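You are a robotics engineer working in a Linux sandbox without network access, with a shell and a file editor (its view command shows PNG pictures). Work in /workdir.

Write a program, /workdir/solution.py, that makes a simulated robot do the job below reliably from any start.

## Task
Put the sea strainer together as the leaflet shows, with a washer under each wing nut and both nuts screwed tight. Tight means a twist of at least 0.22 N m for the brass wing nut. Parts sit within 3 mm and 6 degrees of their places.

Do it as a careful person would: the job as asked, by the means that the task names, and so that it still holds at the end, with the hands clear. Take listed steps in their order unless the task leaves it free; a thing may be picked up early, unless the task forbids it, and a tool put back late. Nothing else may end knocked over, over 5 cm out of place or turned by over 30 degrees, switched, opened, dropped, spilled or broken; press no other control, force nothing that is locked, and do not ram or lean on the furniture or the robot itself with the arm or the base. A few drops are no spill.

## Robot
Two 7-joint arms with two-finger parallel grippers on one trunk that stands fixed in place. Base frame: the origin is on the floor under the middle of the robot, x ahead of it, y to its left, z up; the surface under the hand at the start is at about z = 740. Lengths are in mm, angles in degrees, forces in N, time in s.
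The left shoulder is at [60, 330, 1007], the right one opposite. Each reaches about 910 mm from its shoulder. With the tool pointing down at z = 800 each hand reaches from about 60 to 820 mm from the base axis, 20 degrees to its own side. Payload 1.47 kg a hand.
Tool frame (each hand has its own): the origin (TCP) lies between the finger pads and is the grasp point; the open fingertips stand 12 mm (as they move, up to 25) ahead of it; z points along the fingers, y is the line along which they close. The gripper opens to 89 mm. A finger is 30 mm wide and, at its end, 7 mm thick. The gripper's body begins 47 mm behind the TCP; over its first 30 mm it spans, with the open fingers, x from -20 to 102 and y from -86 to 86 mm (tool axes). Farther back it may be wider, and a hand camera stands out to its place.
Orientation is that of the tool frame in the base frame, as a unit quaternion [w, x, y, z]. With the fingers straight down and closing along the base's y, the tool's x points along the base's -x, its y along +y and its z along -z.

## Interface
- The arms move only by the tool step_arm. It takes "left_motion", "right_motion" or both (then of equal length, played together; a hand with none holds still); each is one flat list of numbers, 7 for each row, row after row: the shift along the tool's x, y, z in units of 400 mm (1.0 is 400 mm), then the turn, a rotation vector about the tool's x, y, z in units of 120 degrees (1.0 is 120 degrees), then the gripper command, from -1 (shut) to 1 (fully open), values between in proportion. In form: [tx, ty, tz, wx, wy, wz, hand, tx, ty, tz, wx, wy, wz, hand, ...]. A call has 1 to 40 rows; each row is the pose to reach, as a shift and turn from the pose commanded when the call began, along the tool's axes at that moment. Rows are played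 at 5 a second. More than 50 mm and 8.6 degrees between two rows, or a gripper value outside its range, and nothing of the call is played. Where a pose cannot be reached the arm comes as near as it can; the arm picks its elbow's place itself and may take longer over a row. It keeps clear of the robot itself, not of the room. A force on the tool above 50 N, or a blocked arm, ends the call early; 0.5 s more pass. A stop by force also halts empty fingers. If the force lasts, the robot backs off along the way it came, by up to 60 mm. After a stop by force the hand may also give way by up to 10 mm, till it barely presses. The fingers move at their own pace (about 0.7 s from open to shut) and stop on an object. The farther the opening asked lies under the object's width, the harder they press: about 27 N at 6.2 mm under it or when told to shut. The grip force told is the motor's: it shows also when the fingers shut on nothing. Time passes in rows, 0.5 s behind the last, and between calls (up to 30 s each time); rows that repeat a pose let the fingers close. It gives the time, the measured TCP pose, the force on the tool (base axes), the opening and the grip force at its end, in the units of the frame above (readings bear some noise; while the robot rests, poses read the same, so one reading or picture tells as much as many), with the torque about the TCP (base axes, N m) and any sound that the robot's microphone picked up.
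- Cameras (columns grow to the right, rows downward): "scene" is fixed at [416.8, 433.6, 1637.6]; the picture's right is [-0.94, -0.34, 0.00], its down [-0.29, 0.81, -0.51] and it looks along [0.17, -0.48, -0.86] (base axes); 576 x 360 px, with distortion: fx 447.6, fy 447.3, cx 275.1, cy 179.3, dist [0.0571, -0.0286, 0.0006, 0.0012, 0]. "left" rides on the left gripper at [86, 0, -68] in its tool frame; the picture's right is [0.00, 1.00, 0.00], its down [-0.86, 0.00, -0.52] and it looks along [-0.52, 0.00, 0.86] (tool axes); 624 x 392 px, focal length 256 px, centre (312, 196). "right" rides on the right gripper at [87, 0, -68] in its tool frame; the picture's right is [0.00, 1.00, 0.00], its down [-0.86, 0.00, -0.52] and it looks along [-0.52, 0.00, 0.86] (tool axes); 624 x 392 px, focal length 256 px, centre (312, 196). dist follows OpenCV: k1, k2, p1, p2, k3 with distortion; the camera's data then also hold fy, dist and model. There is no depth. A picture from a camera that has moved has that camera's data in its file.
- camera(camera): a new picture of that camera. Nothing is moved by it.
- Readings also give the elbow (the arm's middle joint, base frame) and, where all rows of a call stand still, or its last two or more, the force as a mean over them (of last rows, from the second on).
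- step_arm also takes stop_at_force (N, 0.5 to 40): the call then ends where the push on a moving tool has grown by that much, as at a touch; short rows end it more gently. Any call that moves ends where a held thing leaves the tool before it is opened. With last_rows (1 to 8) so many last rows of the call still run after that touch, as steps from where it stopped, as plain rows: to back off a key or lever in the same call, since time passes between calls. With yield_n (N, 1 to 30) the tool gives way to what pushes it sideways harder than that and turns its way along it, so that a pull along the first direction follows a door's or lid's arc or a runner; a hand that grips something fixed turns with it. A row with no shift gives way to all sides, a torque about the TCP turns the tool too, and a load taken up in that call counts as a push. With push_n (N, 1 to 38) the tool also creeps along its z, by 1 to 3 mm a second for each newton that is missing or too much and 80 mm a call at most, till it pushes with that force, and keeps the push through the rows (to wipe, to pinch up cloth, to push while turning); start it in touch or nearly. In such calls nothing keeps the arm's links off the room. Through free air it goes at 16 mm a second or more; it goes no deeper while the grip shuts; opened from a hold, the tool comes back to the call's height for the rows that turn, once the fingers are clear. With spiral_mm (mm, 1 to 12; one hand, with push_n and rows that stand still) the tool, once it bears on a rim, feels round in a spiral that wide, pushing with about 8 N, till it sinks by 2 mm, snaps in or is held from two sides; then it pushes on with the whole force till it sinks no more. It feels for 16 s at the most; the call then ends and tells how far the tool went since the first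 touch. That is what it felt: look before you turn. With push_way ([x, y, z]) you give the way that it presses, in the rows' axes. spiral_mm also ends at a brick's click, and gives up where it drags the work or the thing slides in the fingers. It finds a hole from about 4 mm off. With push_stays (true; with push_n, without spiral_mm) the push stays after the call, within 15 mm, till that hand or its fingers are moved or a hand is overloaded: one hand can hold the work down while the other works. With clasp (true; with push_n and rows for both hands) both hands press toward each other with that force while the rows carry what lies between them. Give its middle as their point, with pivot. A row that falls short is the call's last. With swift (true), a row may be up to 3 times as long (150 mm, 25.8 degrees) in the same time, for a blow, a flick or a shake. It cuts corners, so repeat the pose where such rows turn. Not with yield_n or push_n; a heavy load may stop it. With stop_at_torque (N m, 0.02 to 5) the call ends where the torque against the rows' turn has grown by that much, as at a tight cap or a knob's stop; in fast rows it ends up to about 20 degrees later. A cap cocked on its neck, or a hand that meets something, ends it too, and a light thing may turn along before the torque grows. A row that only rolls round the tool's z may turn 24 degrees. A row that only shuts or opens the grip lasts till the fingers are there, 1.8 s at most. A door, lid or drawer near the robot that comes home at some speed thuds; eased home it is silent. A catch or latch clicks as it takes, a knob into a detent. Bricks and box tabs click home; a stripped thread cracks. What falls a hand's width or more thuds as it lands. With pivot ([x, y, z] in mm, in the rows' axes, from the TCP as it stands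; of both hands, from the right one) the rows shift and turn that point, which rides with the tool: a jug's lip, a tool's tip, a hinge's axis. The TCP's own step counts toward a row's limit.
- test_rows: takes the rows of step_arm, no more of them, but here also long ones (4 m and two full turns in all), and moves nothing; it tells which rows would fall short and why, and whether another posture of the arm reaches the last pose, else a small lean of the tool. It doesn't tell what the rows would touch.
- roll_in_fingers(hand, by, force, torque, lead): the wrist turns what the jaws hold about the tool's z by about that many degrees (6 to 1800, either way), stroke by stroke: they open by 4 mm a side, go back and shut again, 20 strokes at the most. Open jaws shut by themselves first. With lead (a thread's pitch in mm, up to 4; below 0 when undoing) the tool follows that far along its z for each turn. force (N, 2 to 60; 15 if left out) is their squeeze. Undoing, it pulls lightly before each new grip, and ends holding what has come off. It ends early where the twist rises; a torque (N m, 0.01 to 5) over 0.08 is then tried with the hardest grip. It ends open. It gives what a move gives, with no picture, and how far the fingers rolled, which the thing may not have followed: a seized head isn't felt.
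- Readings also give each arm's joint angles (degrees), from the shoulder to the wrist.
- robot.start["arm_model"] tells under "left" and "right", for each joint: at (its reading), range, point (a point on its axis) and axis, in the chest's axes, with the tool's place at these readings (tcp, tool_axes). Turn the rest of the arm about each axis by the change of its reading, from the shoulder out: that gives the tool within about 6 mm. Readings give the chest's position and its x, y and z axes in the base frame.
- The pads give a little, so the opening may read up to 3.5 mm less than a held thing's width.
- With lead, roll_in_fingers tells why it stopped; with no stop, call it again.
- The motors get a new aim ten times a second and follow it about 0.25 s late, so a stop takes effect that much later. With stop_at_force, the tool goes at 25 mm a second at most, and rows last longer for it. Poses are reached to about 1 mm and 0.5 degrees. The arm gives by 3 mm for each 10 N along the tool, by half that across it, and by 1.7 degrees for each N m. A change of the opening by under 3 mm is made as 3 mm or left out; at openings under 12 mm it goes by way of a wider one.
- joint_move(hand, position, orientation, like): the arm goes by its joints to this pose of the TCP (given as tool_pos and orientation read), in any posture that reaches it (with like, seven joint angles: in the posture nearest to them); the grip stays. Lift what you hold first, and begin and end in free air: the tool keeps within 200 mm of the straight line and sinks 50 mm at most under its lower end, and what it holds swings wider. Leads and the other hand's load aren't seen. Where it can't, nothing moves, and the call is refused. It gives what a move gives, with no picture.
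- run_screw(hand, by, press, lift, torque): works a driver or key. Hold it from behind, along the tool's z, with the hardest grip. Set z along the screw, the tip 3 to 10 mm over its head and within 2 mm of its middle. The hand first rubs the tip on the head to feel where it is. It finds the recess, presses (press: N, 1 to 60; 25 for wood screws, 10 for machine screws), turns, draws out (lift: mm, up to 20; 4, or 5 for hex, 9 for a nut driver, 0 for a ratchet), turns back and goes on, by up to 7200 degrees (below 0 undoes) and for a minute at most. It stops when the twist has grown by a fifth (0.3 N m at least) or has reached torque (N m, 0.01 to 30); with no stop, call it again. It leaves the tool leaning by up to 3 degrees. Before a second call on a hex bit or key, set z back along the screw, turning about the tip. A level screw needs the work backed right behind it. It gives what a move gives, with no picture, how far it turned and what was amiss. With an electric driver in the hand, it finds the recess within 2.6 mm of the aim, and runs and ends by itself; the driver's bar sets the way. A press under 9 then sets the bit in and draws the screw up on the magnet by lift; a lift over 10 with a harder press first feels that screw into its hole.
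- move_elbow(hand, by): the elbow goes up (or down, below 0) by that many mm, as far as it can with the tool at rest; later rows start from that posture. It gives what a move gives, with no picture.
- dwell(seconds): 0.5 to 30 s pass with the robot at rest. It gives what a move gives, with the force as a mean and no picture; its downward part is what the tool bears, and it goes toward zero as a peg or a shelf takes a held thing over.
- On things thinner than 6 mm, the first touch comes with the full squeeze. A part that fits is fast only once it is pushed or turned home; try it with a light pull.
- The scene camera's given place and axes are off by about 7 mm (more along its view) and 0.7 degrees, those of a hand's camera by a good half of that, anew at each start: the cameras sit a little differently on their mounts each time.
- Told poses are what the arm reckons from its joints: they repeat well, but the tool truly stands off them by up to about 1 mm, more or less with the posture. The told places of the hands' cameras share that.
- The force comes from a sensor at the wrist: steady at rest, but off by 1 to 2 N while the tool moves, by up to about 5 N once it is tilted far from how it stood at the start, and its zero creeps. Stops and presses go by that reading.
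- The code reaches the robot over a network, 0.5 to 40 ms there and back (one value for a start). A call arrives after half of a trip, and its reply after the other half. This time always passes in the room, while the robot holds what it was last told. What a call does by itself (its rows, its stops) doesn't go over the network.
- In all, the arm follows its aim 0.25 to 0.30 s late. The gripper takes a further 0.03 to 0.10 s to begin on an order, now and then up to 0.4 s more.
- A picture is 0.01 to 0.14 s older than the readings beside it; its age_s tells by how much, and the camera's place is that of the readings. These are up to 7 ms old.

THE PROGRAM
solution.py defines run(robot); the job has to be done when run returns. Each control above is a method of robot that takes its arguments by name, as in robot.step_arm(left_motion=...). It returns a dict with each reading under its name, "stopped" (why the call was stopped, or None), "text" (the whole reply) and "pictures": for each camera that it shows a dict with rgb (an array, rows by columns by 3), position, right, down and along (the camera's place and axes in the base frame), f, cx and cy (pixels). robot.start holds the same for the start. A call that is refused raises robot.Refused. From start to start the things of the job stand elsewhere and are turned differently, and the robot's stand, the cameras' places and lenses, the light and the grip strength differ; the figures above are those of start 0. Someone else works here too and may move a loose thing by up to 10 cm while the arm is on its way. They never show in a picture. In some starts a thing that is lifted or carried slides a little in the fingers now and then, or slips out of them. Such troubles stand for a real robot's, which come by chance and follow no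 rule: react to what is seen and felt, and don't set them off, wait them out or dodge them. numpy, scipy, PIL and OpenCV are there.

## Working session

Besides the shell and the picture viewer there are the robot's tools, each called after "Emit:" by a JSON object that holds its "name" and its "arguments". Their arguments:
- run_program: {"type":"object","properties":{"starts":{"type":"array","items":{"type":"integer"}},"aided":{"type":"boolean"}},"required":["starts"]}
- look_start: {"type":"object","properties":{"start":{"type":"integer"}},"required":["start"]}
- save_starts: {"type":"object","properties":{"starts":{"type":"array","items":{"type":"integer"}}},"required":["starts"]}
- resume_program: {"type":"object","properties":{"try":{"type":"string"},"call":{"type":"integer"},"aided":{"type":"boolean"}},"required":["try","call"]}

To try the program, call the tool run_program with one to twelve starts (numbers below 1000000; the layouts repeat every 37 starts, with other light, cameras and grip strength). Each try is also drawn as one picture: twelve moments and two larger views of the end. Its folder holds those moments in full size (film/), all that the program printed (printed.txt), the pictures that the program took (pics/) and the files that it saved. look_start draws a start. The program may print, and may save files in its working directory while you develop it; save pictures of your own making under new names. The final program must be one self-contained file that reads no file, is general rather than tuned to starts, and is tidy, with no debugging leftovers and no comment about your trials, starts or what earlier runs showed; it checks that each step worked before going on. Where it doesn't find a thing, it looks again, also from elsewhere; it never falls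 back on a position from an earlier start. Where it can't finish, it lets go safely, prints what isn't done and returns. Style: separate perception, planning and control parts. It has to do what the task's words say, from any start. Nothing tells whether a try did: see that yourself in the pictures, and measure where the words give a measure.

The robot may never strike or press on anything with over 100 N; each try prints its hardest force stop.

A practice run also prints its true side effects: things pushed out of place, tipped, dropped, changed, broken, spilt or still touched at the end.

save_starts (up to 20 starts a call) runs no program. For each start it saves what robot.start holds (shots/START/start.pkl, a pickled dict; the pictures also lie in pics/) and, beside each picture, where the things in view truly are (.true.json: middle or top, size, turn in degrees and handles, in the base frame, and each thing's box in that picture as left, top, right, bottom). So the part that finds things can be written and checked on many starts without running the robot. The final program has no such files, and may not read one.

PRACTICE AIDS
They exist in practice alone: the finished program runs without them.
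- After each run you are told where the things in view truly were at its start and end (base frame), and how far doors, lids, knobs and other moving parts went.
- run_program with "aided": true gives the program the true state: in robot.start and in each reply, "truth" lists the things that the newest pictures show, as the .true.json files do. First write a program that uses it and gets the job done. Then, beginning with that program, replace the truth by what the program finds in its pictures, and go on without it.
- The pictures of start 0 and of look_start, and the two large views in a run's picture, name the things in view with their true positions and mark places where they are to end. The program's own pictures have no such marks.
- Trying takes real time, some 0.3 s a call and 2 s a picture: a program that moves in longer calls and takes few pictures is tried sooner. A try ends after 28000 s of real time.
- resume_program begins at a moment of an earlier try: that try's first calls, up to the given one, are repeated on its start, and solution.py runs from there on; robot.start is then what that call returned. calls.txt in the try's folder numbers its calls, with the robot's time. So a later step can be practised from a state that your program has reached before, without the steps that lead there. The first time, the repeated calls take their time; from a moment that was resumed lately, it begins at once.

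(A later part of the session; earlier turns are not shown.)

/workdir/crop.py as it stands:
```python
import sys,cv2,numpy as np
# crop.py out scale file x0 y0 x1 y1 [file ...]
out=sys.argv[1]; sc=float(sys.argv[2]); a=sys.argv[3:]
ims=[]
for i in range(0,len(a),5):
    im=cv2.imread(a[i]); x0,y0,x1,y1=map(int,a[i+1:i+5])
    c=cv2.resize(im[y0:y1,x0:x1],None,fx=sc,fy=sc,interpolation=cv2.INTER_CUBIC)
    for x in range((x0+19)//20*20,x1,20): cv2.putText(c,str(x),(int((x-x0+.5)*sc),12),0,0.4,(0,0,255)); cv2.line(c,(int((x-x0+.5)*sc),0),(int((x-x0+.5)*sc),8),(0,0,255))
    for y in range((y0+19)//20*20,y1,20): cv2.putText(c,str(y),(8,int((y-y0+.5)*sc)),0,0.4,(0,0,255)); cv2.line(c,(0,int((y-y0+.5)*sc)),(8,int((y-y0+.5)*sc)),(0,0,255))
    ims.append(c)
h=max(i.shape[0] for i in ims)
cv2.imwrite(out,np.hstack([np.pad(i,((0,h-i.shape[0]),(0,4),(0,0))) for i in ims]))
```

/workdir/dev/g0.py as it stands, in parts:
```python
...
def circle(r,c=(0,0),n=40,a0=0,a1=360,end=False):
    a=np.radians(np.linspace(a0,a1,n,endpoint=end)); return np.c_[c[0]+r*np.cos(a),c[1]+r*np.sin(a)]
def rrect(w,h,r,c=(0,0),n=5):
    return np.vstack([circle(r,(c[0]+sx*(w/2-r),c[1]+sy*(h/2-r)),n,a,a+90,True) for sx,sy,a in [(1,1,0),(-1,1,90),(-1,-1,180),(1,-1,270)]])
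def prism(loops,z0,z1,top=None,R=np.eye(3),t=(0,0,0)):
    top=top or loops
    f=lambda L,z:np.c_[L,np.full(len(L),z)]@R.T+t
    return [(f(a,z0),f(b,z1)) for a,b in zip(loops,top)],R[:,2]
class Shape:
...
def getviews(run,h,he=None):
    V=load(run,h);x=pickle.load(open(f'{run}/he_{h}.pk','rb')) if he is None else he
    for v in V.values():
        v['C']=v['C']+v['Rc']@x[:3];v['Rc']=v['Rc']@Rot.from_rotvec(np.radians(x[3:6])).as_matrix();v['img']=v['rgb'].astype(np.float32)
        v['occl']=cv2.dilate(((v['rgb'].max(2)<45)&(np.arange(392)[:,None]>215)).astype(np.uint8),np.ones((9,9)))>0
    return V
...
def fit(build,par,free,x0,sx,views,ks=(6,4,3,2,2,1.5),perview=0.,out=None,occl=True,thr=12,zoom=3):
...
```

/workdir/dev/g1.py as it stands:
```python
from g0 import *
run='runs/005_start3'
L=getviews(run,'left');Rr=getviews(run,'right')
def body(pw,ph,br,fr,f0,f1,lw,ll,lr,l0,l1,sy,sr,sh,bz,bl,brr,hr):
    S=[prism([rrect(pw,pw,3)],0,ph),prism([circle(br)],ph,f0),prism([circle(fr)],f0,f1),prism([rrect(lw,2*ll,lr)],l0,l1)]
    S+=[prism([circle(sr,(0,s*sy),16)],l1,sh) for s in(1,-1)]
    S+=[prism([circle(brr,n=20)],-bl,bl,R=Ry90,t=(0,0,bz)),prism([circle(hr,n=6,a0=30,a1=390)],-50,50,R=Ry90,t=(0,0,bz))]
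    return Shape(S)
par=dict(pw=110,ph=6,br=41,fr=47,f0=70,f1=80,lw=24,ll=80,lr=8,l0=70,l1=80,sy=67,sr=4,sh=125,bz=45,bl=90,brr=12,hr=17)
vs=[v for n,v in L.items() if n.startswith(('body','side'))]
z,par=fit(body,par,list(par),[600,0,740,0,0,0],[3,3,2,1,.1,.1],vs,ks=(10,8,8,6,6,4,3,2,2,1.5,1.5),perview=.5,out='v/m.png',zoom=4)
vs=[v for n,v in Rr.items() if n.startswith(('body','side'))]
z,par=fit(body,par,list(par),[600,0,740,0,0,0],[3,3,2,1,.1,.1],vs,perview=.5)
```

View /workdir/v/m.png

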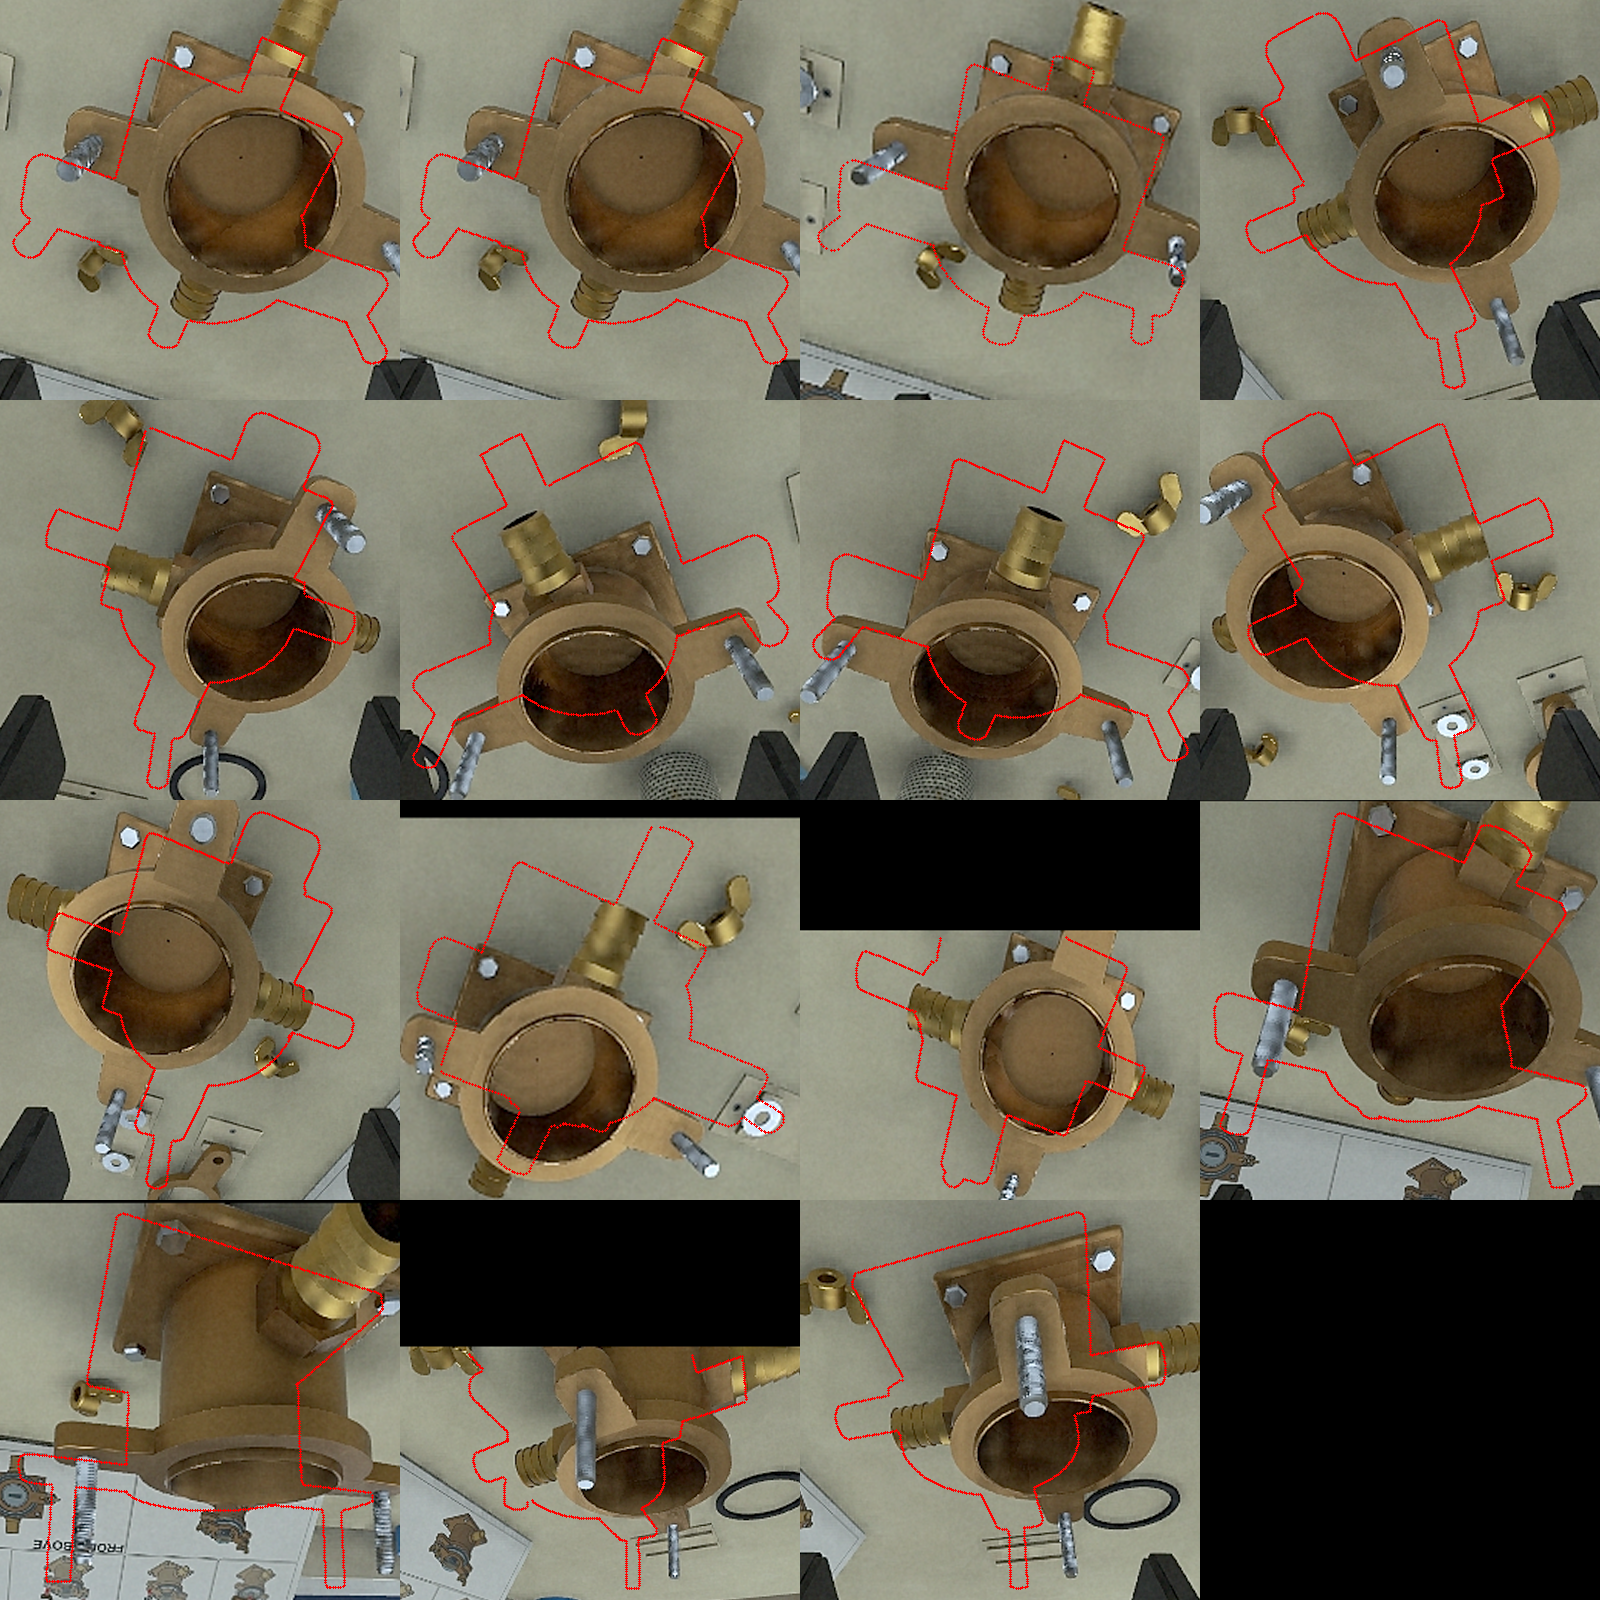

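```bash
cd /workdir; sed -i 's/\[600,0,740,0,0,0\]/[580,20,740,0,0,0]/g; s/pw=110/pw=100/; s/^z,par=fit(body,par,list(par),\[580,20,740,0,0,0\],\[3,3,2,1,.1,.1\],vs,ks/z,_=fit(body,par,[],[580,20,740,0,0,0],[10,10,.1,1,.1,.1],vs,ks=(10,8,8,6))\nz,par=fit(body,par,list(par),z[:6],[3,3,2,1,.1,.1],vs,ks/' dev/g1.py; python3 dev/g1.py
```

```text
pose [572.54  12.02 739.66  -1.35  -0.19  -0.45] {} med 2.23 3730
pose [570.83   9.41 739.96  -0.18  -0.14  -0.39] {'pw': 89.92, 'ph': 5.89, 'br': 39.69, 'fr': 47.77, 'f0': 69.88, 'f1': 79.38, 'lw': 24.38, 'll': 79.69, 'lr': 9.64, 'l0': 69.94, 'l1': 78.99, 'sy': 67.58, 'sr': 3.79, 'sh': 117.49, 'bz': 48.97, 'bl': 81.93, 'brr': 11.96, 'hr': 18.29} med 0.23 3662
perview [[ 0.19 -0.   -0.31 -0.02  0.01  0.16  0.2  -0.04 -0.17 -0.42 -0.1   0.27  0.16  0.01  0.02]
 [ 0.01  0.12 -0.08 -0.15 -0.01 -0.16 -0.1   0.06  0.   -0.01 -0.1  -0.09  0.24  0.16  0.03]
 [ 0.34 -0.02 -0.11 -0.2  -0.03 -0.03 -0.31  0.01 -0.    0.02  0.04 -0.15  0.11  0.12  0.22]]
pose [578.42  18.36 739.25  -0.24   0.    -0.01] {'pw': 91.66, 'ph': 5.25, 'br': 39.69, 'fr': 46.35, 'f0': 70.24, 'f1': 81.79, 'lw': 22.47, 'll': 79.7, 'lr': 10.87, 'l0': 67.95, 'l1': 78.61, 'sy': 69.13, 'sr': 4.48, 'sh': 117.35, 'bz': 47.33, 'bl': 84.13, 'brr': 10.59, 'hr': 18.97} med 0.45 741
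perview [[-0.01 -0.09 -0.04 -0.24  0.04  0.03 -0.04  0.02 -0.    0.03  0.04  0.34 -0.11  0.05 -0.07]
 [-0.05 -0.05 -0.08 -0.03  0.02  0.02  0.13 -0.04 -0.01 -0.04 -0.03  0.13  0.02  0.05 -0.1 ]
 [-0.01 -0.01 -0.02  0.08 -0.01 -0.02  0.03 -0.01 -0.04 -0.02  0.01  0.22 -0.25 -0.06  0.06]]
```

View /workdir/v/m.png

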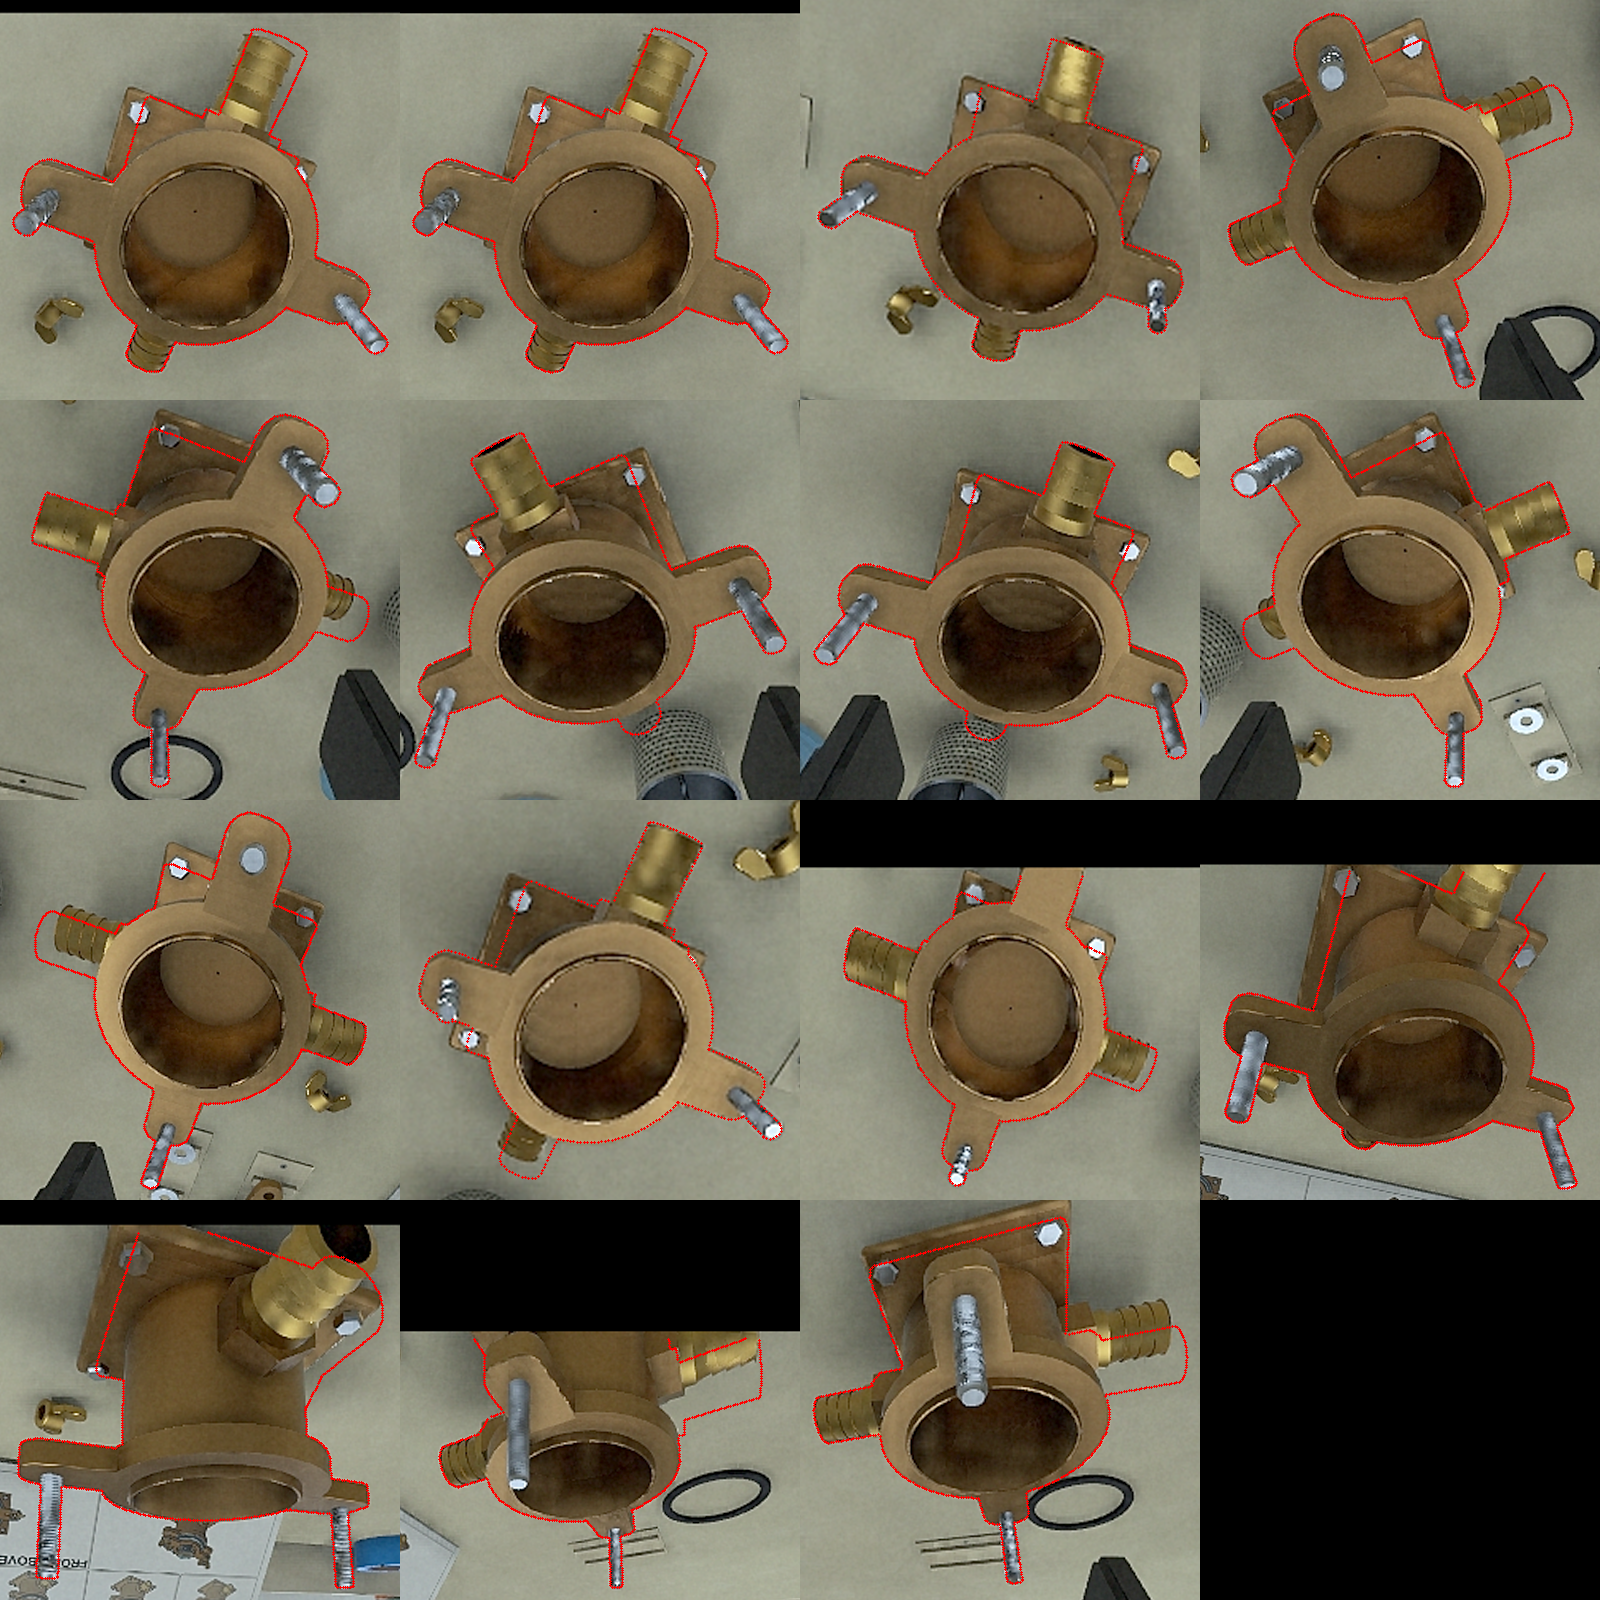

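```bash
cd /workdir; cat > dev/g1.py <<'E'
from g0 import *
run='runs/005_start3'
L=getviews(run,'left');Rr=getviews(run,'right')
def body(pw,ph,br,fr,f0,f1,lw,ll,lr,l0,l1,sy,sr,sh,bz,bz2,bl,brr,hr,hl,lipr,liph):
    S=[prism([rrect(pw,pw,3)],0,ph),prism([circle(br)],ph,f0),prism([circle(fr)],f0,f1),prism([circle(lipr)],f1,liph),prism([rrect(lw,2*ll,lr)],l0,l1)]
    S+=[prism([circle(sr,(0,s*sy),16)],l1,sh) for s in(1,-1)]
    for s,z in((1,bz),(-1,bz2)):
        a,b=sorted([s*36,s*bl]);c,d=sorted([s*36,s*hl])
        S+=[prism([circle(brr,n=20)],a,b,R=Ry90,t=(0,0,z)),prism([circle(hr,n=6,a0=0,a1=360)],c,d,R=Ry90,t=(0,0,z))]
    return Shape(S)
par=dict(pw=104,ph=6,br=40,fr=48,f0=70,f1=80,lw=24,ll=80,lr=10,l0=70,l1=80,sy=68,sr=4,sh=118,bz=49,bz2=30,bl=82,brr=12,hr=18,hl=50,lipr=37.5,liph=84)
vs=[v for n,v in L.items() if n.startswith(('body','side'))]
z,par=fit(body,par,list(par),[570,10,740,0,0,0],[3,3,2,1,.1,.1],vs,ks=(6,4,3,2,2,1.5,1.5),perview=.5)
vs=[v for n,v in Rr.items() if n.startswith(('body','side'))]
z,par=fit(body,par,list(par),[570,10,740,0,0,0],[3,3,2,1,.1,.1],vs,perview=.5)
def seal(ro,ri,h): return Shape([prism([circle(ro,n=60),circle(ri,n=60)[::-1]],0,h)])
p=dict(ro=46,ri=38,h=5);fit(seal,p,list(p),[511,219,740,0,0,0],[3,3,1,.01,.1,.1],[L[f'seal{i}'] for i in range(4)],perview=.3,out='v/a1.png',zoom=4)
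def yoke(ro,ri,h,w,l,hy,hr):
    a=np.degrees(np.arcsin(w/2/ro))
    o=np.vstack([circle(w/2,(l-w/2,0),11,-90,90,True),circle(ro,n=22,a0=a,a1=180-a,end=True),circle(w/2,(w/2-l,0),11,90,270,True),circle(ro,n=22,a0=180+a,a1=360-a,end=True)])
    return Shape([prism([o,circle(ri)[::-1],circle(hr,(hy,0),20)[::-1],circle(hr,(-hy,0),20)[::-1]],-h/2,h/2)])
p=dict(ro=35,ri=25,h=8,w=24,l=80,hy=68,hr=5);fit(yoke,p,list(p),[657,-225,752,-97,0,0],[3,3,1,2,.5,.5],[Rr[f'yoke{i}'] for i in range(3)]+[Rr['wash2']],perview=.3,out='v/a2.png',zoom=4)
def wash(ro,ri,h): return Shape([prism([circle(ro),circle(ri,n=20)[::-1]],-h/2,h/2)])
p=dict(ro=12,ri=4.3,h=2);fit(wash,p,list(p),[585,-198,749,0,0,0],[3,3,1,.01,.1,.1],[Rr[k] for k in ['yoke0','yoke1','wash0','wash2']],ks=(3,3,2,2,1.5),perview=.3,out='v/a3.png',zoom=4,thr=8)
E
python3 dev/g1.py; python3 - <<'E'
import cv2,numpy as np
cv2.imwrite('/workdir/v/m.png',np.vstack([cv2.imread(f'/workdir/v/a{i}.png') for i in(1,2,3)]))
E
python3 crop.py v/m2.png 6 runs/005_start3/right_nut0.png 270 185 350 265 runs/005_start3/right_nut1.png 270 185 350 265 runs/005_start3/right_nut2.png 270 185 350 265 runs/005_start3/right_nut3.png 270 185 350 265;  python3 crop.py v/m3.png 5 runs/005_start3/left_side1.png 210 100 440 220 runs/005_start3/left_lid2.png 240 105 390 235
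```

```text
pose [570.38   9.54 740.41  -0.14  -0.03  -0.01] {'pw': 110.07, 'ph': 5.74, 'br': 39.68, 'fr': 47.78, 'f0': 69.29, 'f1': 78.91, 'lw': 24.26, 'll': 79.65, 'lr': 9.47, 'l0': 69.57, 'l1': 78.64, 'sy': 67.63, 'sr': 3.8, 'sh': 116.57, 'bz': 49.03, 'bz2': 29.1, 'bl': 81.98, 'brr': 11.98, 'hr': 17.95, 'hl': 50.83, 'lipr': 36.81, 'liph': 82.71} med 0.22 3863
perview [[ 0.15 -0.05 -0.36  0.04  0.09  0.19  0.3  -0.03 -0.16 -0.42 -0.16  0.19  0.11 -0.01  0.11]
 [-0.01  0.06 -0.09 -0.22 -0.08 -0.16 -0.02  0.04  0.01  0.03 -0.08 -0.1   0.26  0.11  0.23]
 [ 0.37  0.04 -0.04 -0.21 -0.12 -0.1  -0.25 -0.06  0.02  0.05  0.03 -0.08  0.03  0.19  0.16]]
pose [569.95  10.69 741.16   0.12   0.    -0.01] {'pw': 108.31, 'ph': 7.06, 'br': 39.7, 'fr': 47.96, 'f0': 69.38, 'f1': 78.71, 'lw': 24.28, 'll': 79.98, 'lr': 9.54, 'l0': 69.73, 'l1': 78.41, 'sy': 68.02, 'sr': 3.84, 'sh': 116.99, 'bz': 48.91, 'bz2': 28.59, 'bl': 82.31, 'brr': 11.83, 'hr': 17.8, 'hl': 50.97, 'lipr': 36.84, 'liph': 82.51} med 0.18 3352
perview [[-0.16 -0.16 -0.04 -0.29  0.02 -0.08  0.13 -0.01 -0.03  0.26 -0.03  0.26  0.17  0.12 -0.15]
 [ 0.05  0.05 -0.07  0.12  0.23  0.05  0.05  0.1  -0.27 -0.05  0.08 -0.2   0.03  0.02 -0.17]
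 [ 0.08  0.11 -0.02  0.09  0.04 -0.03 -0.12 -0.18 -0.15 -0.09  0.01  0.07  0.1  -0.07  0.23]]
pose [510.99 218.83 740.05   0.     0.    -0.  ] {'ro': 45.69, 'ri': 37.81, 'h': 3.12} med 0.07 893
perview [[ 0.07  0.14 -0.09 -0.12]
 [ 0.23 -0.16 -0.08  0.01]
 [ 0.02 -0.06  0.06 -0.02]]
pose [ 657.71 -224.09  752.87  -97.44   -0.13    0.08] {'ro': 34.94, 'ri': 27.79, 'h': 7.65, 'w': 24.08, 'l': 79.82, 'hy': 67.94, 'hr': 4.84} med 0.15 1105
perview [[ 0.04 -0.05  0.2  -0.18]
 [-0.18 -0.11  0.09  0.21]
 [-0.11  0.08 -0.06  0.17]]
pose [ 585.4  -197.83  750.7    -0.      0.     -0.  ] {'ro': 11.75, 'ri': 4.8, 'h': 0.12} med 0.15 268
perview [[ 0.07 -0.05  0.01 -0.03]
 [-0.08 -0.08 -0.01  0.18]
 [ 0.02  0.06  0.01  0.05]]
```

View /workdir/v/m.png

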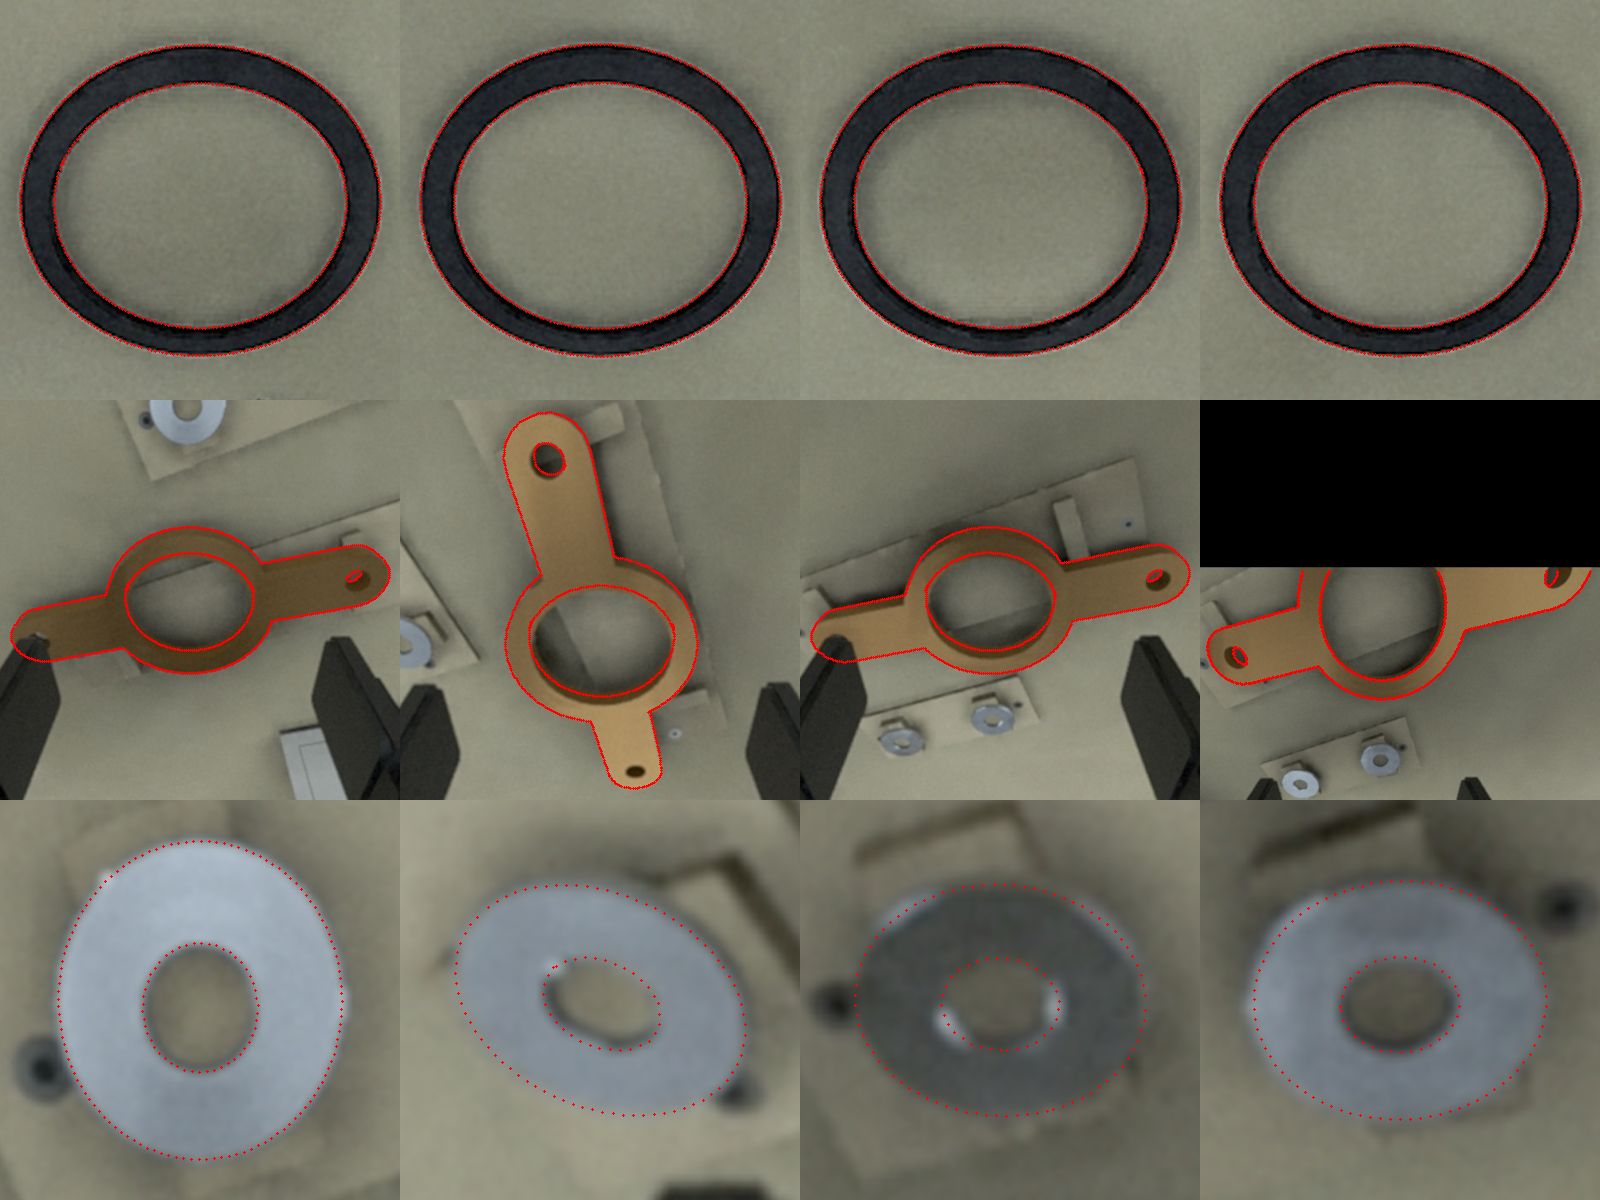

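View /workdir/v/m2.png

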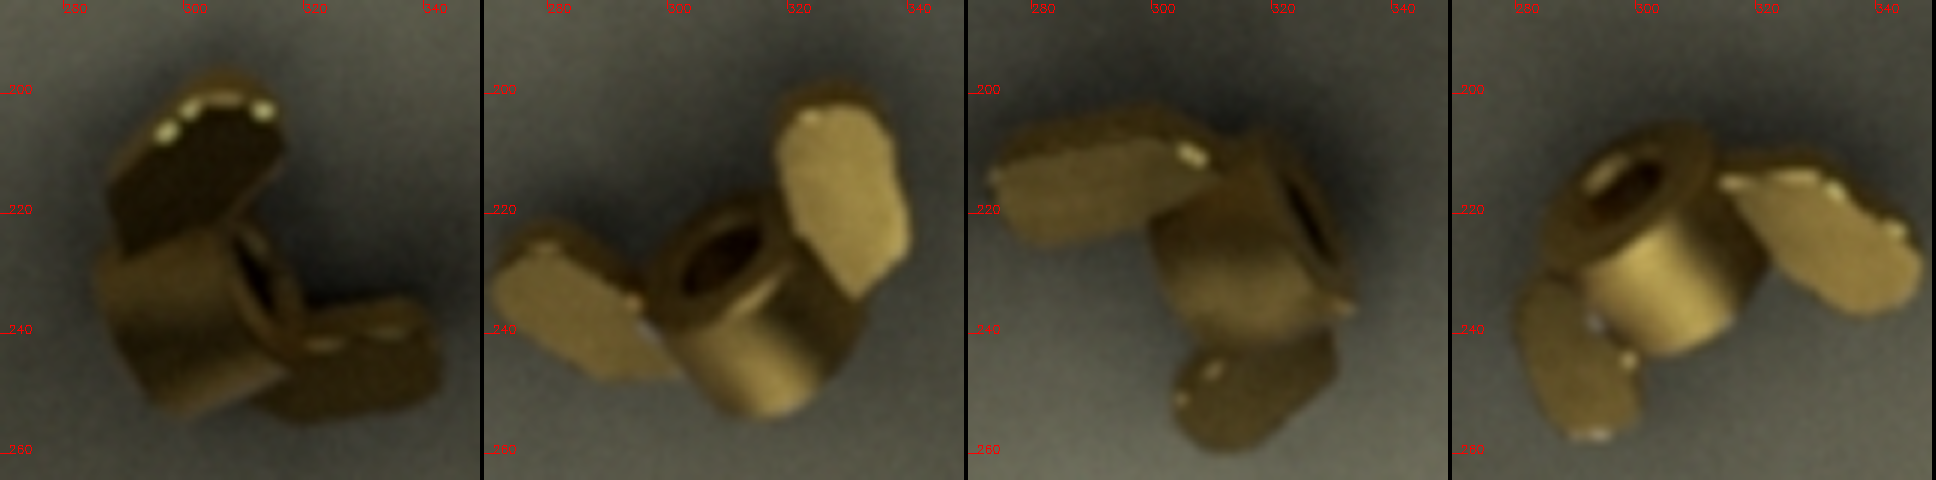

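View /workdir/v/m3.png

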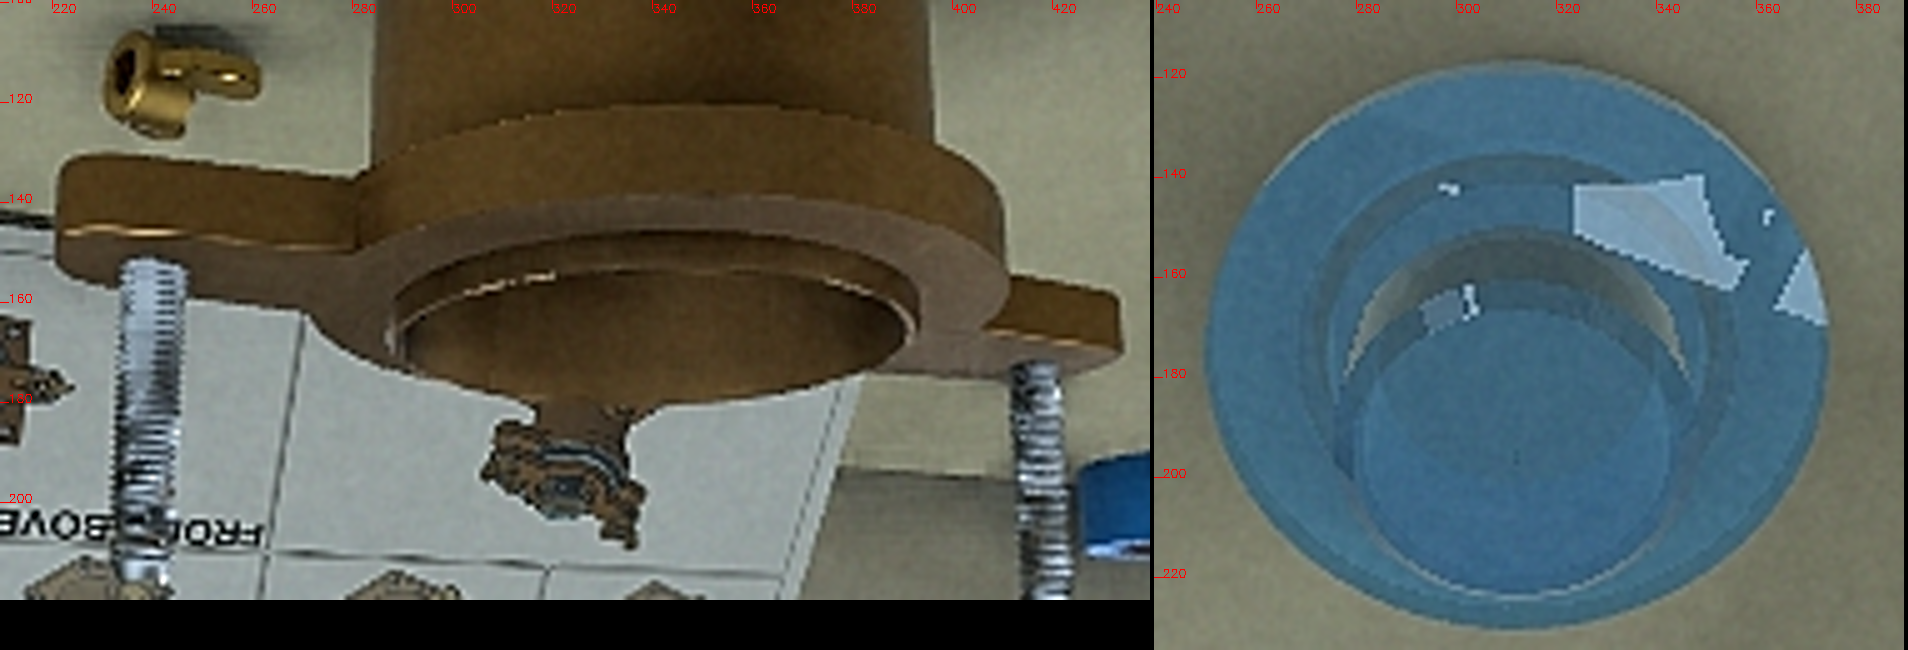

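```bash
cd /workdir; cat > dev/g2.py <<'E'
from g0 import *
run='runs/005_start3'
L=getviews(run,'left');Rr=getviews(run,'right')
def lid(ro,z0,z1,rd,rt,h): return Shape([prism([circle(32)],0,z0),prism([circle(ro,n=60)],z0,z1),prism([circle(rd)],z1,h,top=[circle(rt)])])
p=dict(ro=46,z0=6,z1=11,rd=26,rt=25,h=36);fit(lid,p,list(p),[359,149,740,0,0,0],[3,3,.3,.01,.1,.1],[L[f'lid{i}'] for i in range(4)]+[L[k] for k in ['seal1','seal3','basket0','basket2']],perview=.3,out='v/a1.png',zoom=4,thr=8)
def bask(r0,r1,h,rr,rh,tw,tt,t0,t1): return Shape([prism([circle(r0)],0,h-rh,top=[circle(r1)]),prism([circle(rr)],h-rh,h),prism([rrect(tw,tt,1.5,n=3)],t0,t1)])
p=dict(r0=30,r1=31,h=66,rr=33.5,rh=3,tw=28,tt=6,t0=68,t1=86);fit(bask,p,list(p),[360,34,740,130,0,0],[3,3,.3,3,.1,.1],[L[k] for k in ['basket0','basket1','basket2','basket3','lid0','lid2','lid3','seal2']],perview=.3,out='v/a2.png',zoom=4,thr=8)
Rx90=Rot.from_euler('x',90,degrees=True).as_matrix()
def nut(r0,r1,h,t,**w):
    W=np.array([[w[f'x{i}'],w[f'z{i}']] for i in range(8)])
    return Shape([prism([circle(r0,n=24)],-11,h-11,top=[circle(r1,n=24)]),prism([W-[0,11]],-t/2,t/2,R=Rx90),prism([((W-[0,11])*[-1,1])[::-1]],-t/2,t/2,R=Rx90)])
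W=[(7.5,1),(15,6),(19,14),(19.5,18),(18,21),(15,22),(11,20),(7,10)]
p=dict(r0=9,r1=8,h=11,t=4,**{f'x{i}':w[0] for i,w in enumerate(W)},**{f'z{i}':w[1] for i,w in enumerate(W)})
vs=[Rr[f'nut{i}'] for i in range(4)]
for v in vs:
    f=v['img'];v['img']=60*np.log((f[...,:1]+8)/(f[...,2:]+8))*np.ones(3,np.float32)*1.5
z,_=fit(nut,p,[],[429,-101,749,-169,90,0],[2,2,.3,3,2,2],vs,thr=8)
fit(nut,p,list(p),z[:6],[2,2,.5,3,2,2],vs,perview=.2,out='v/a3.png',zoom=4,thr=8)
E
python3 dev/g2.py; python3 - <<'E'
import cv2,numpy as np
cv2.imwrite('/workdir/v/m.png',np.vstack([cv2.imread(f'/workdir/v/a{i}.png') for i in(1,2,3)]))
E
```

```text
pose [359.1  148.68 740.01  -0.    -0.01   0.01] {'ro': 45.84, 'z0': 6.72, 'z1': 12.79, 'rd': 26.03, 'rt': 22.56, 'h': 34.24} med 0.09 1237
perview [[ 0.03 -0.14 -0.08 -0.01  0.05 -0.    0.11  0.06]
 [-0.01 -0.01 -0.05 -0.2   0.21  0.07 -0.08  0.06]
 [-0.02 -0.    0.04  0.08  0.01 -0.07 -0.03  0.01]]
pose [360.02  33.45 739.95 129.38  -0.01  -0.01] {'r0': 30.54, 'r1': 29.95, 'h': 56.33, 'rr': 32.98, 'rh': 2.89, 'tw': 28.29, 'tt': 8.2, 't0': 68.0, 't1': 86.35} med 0.19 558
perview [[-0.02  0.07 -0.05  0.05 -0.03 -0.02 -0.    0.  ]
 [-0.19  0.1   0.02  0.1  -0.05  0.01  0.    0.  ]
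 [-0.1   0.02  0.02 -0.    0.01  0.   -0.    0.  ]]
pose [ 429.4  -100.19  749.11 -168.79   89.82   -0.11] {} med 0.34 104
pose [ 429.42 -100.48  749.63 -169.27   89.54   -0.26] {'r0': 8.67, 'r1': 8.86, 'h': 11.41, 't': 4.03, 'x0': 7.02, 'x1': 15.58, 'x2': 18.66, 'x3': 19.23, 'x4': 17.74, 'x5': 13.75, 'x6': 10.09, 'x7': 6.63, 'z0': 2.04, 'z1': 6.09, 'z2': 14.12, 'z3': 17.81, 'z4': 20.1, 'z5': 21.93, 'z6': 19.72, 'z7': 10.13} med 0.2 152
perview [[ 0.01 -0.01 -0.02  0.02]
 [-0.01 -0.04  0.    0.04]
 [ 0.01  0.03  0.01  0.04]]
```

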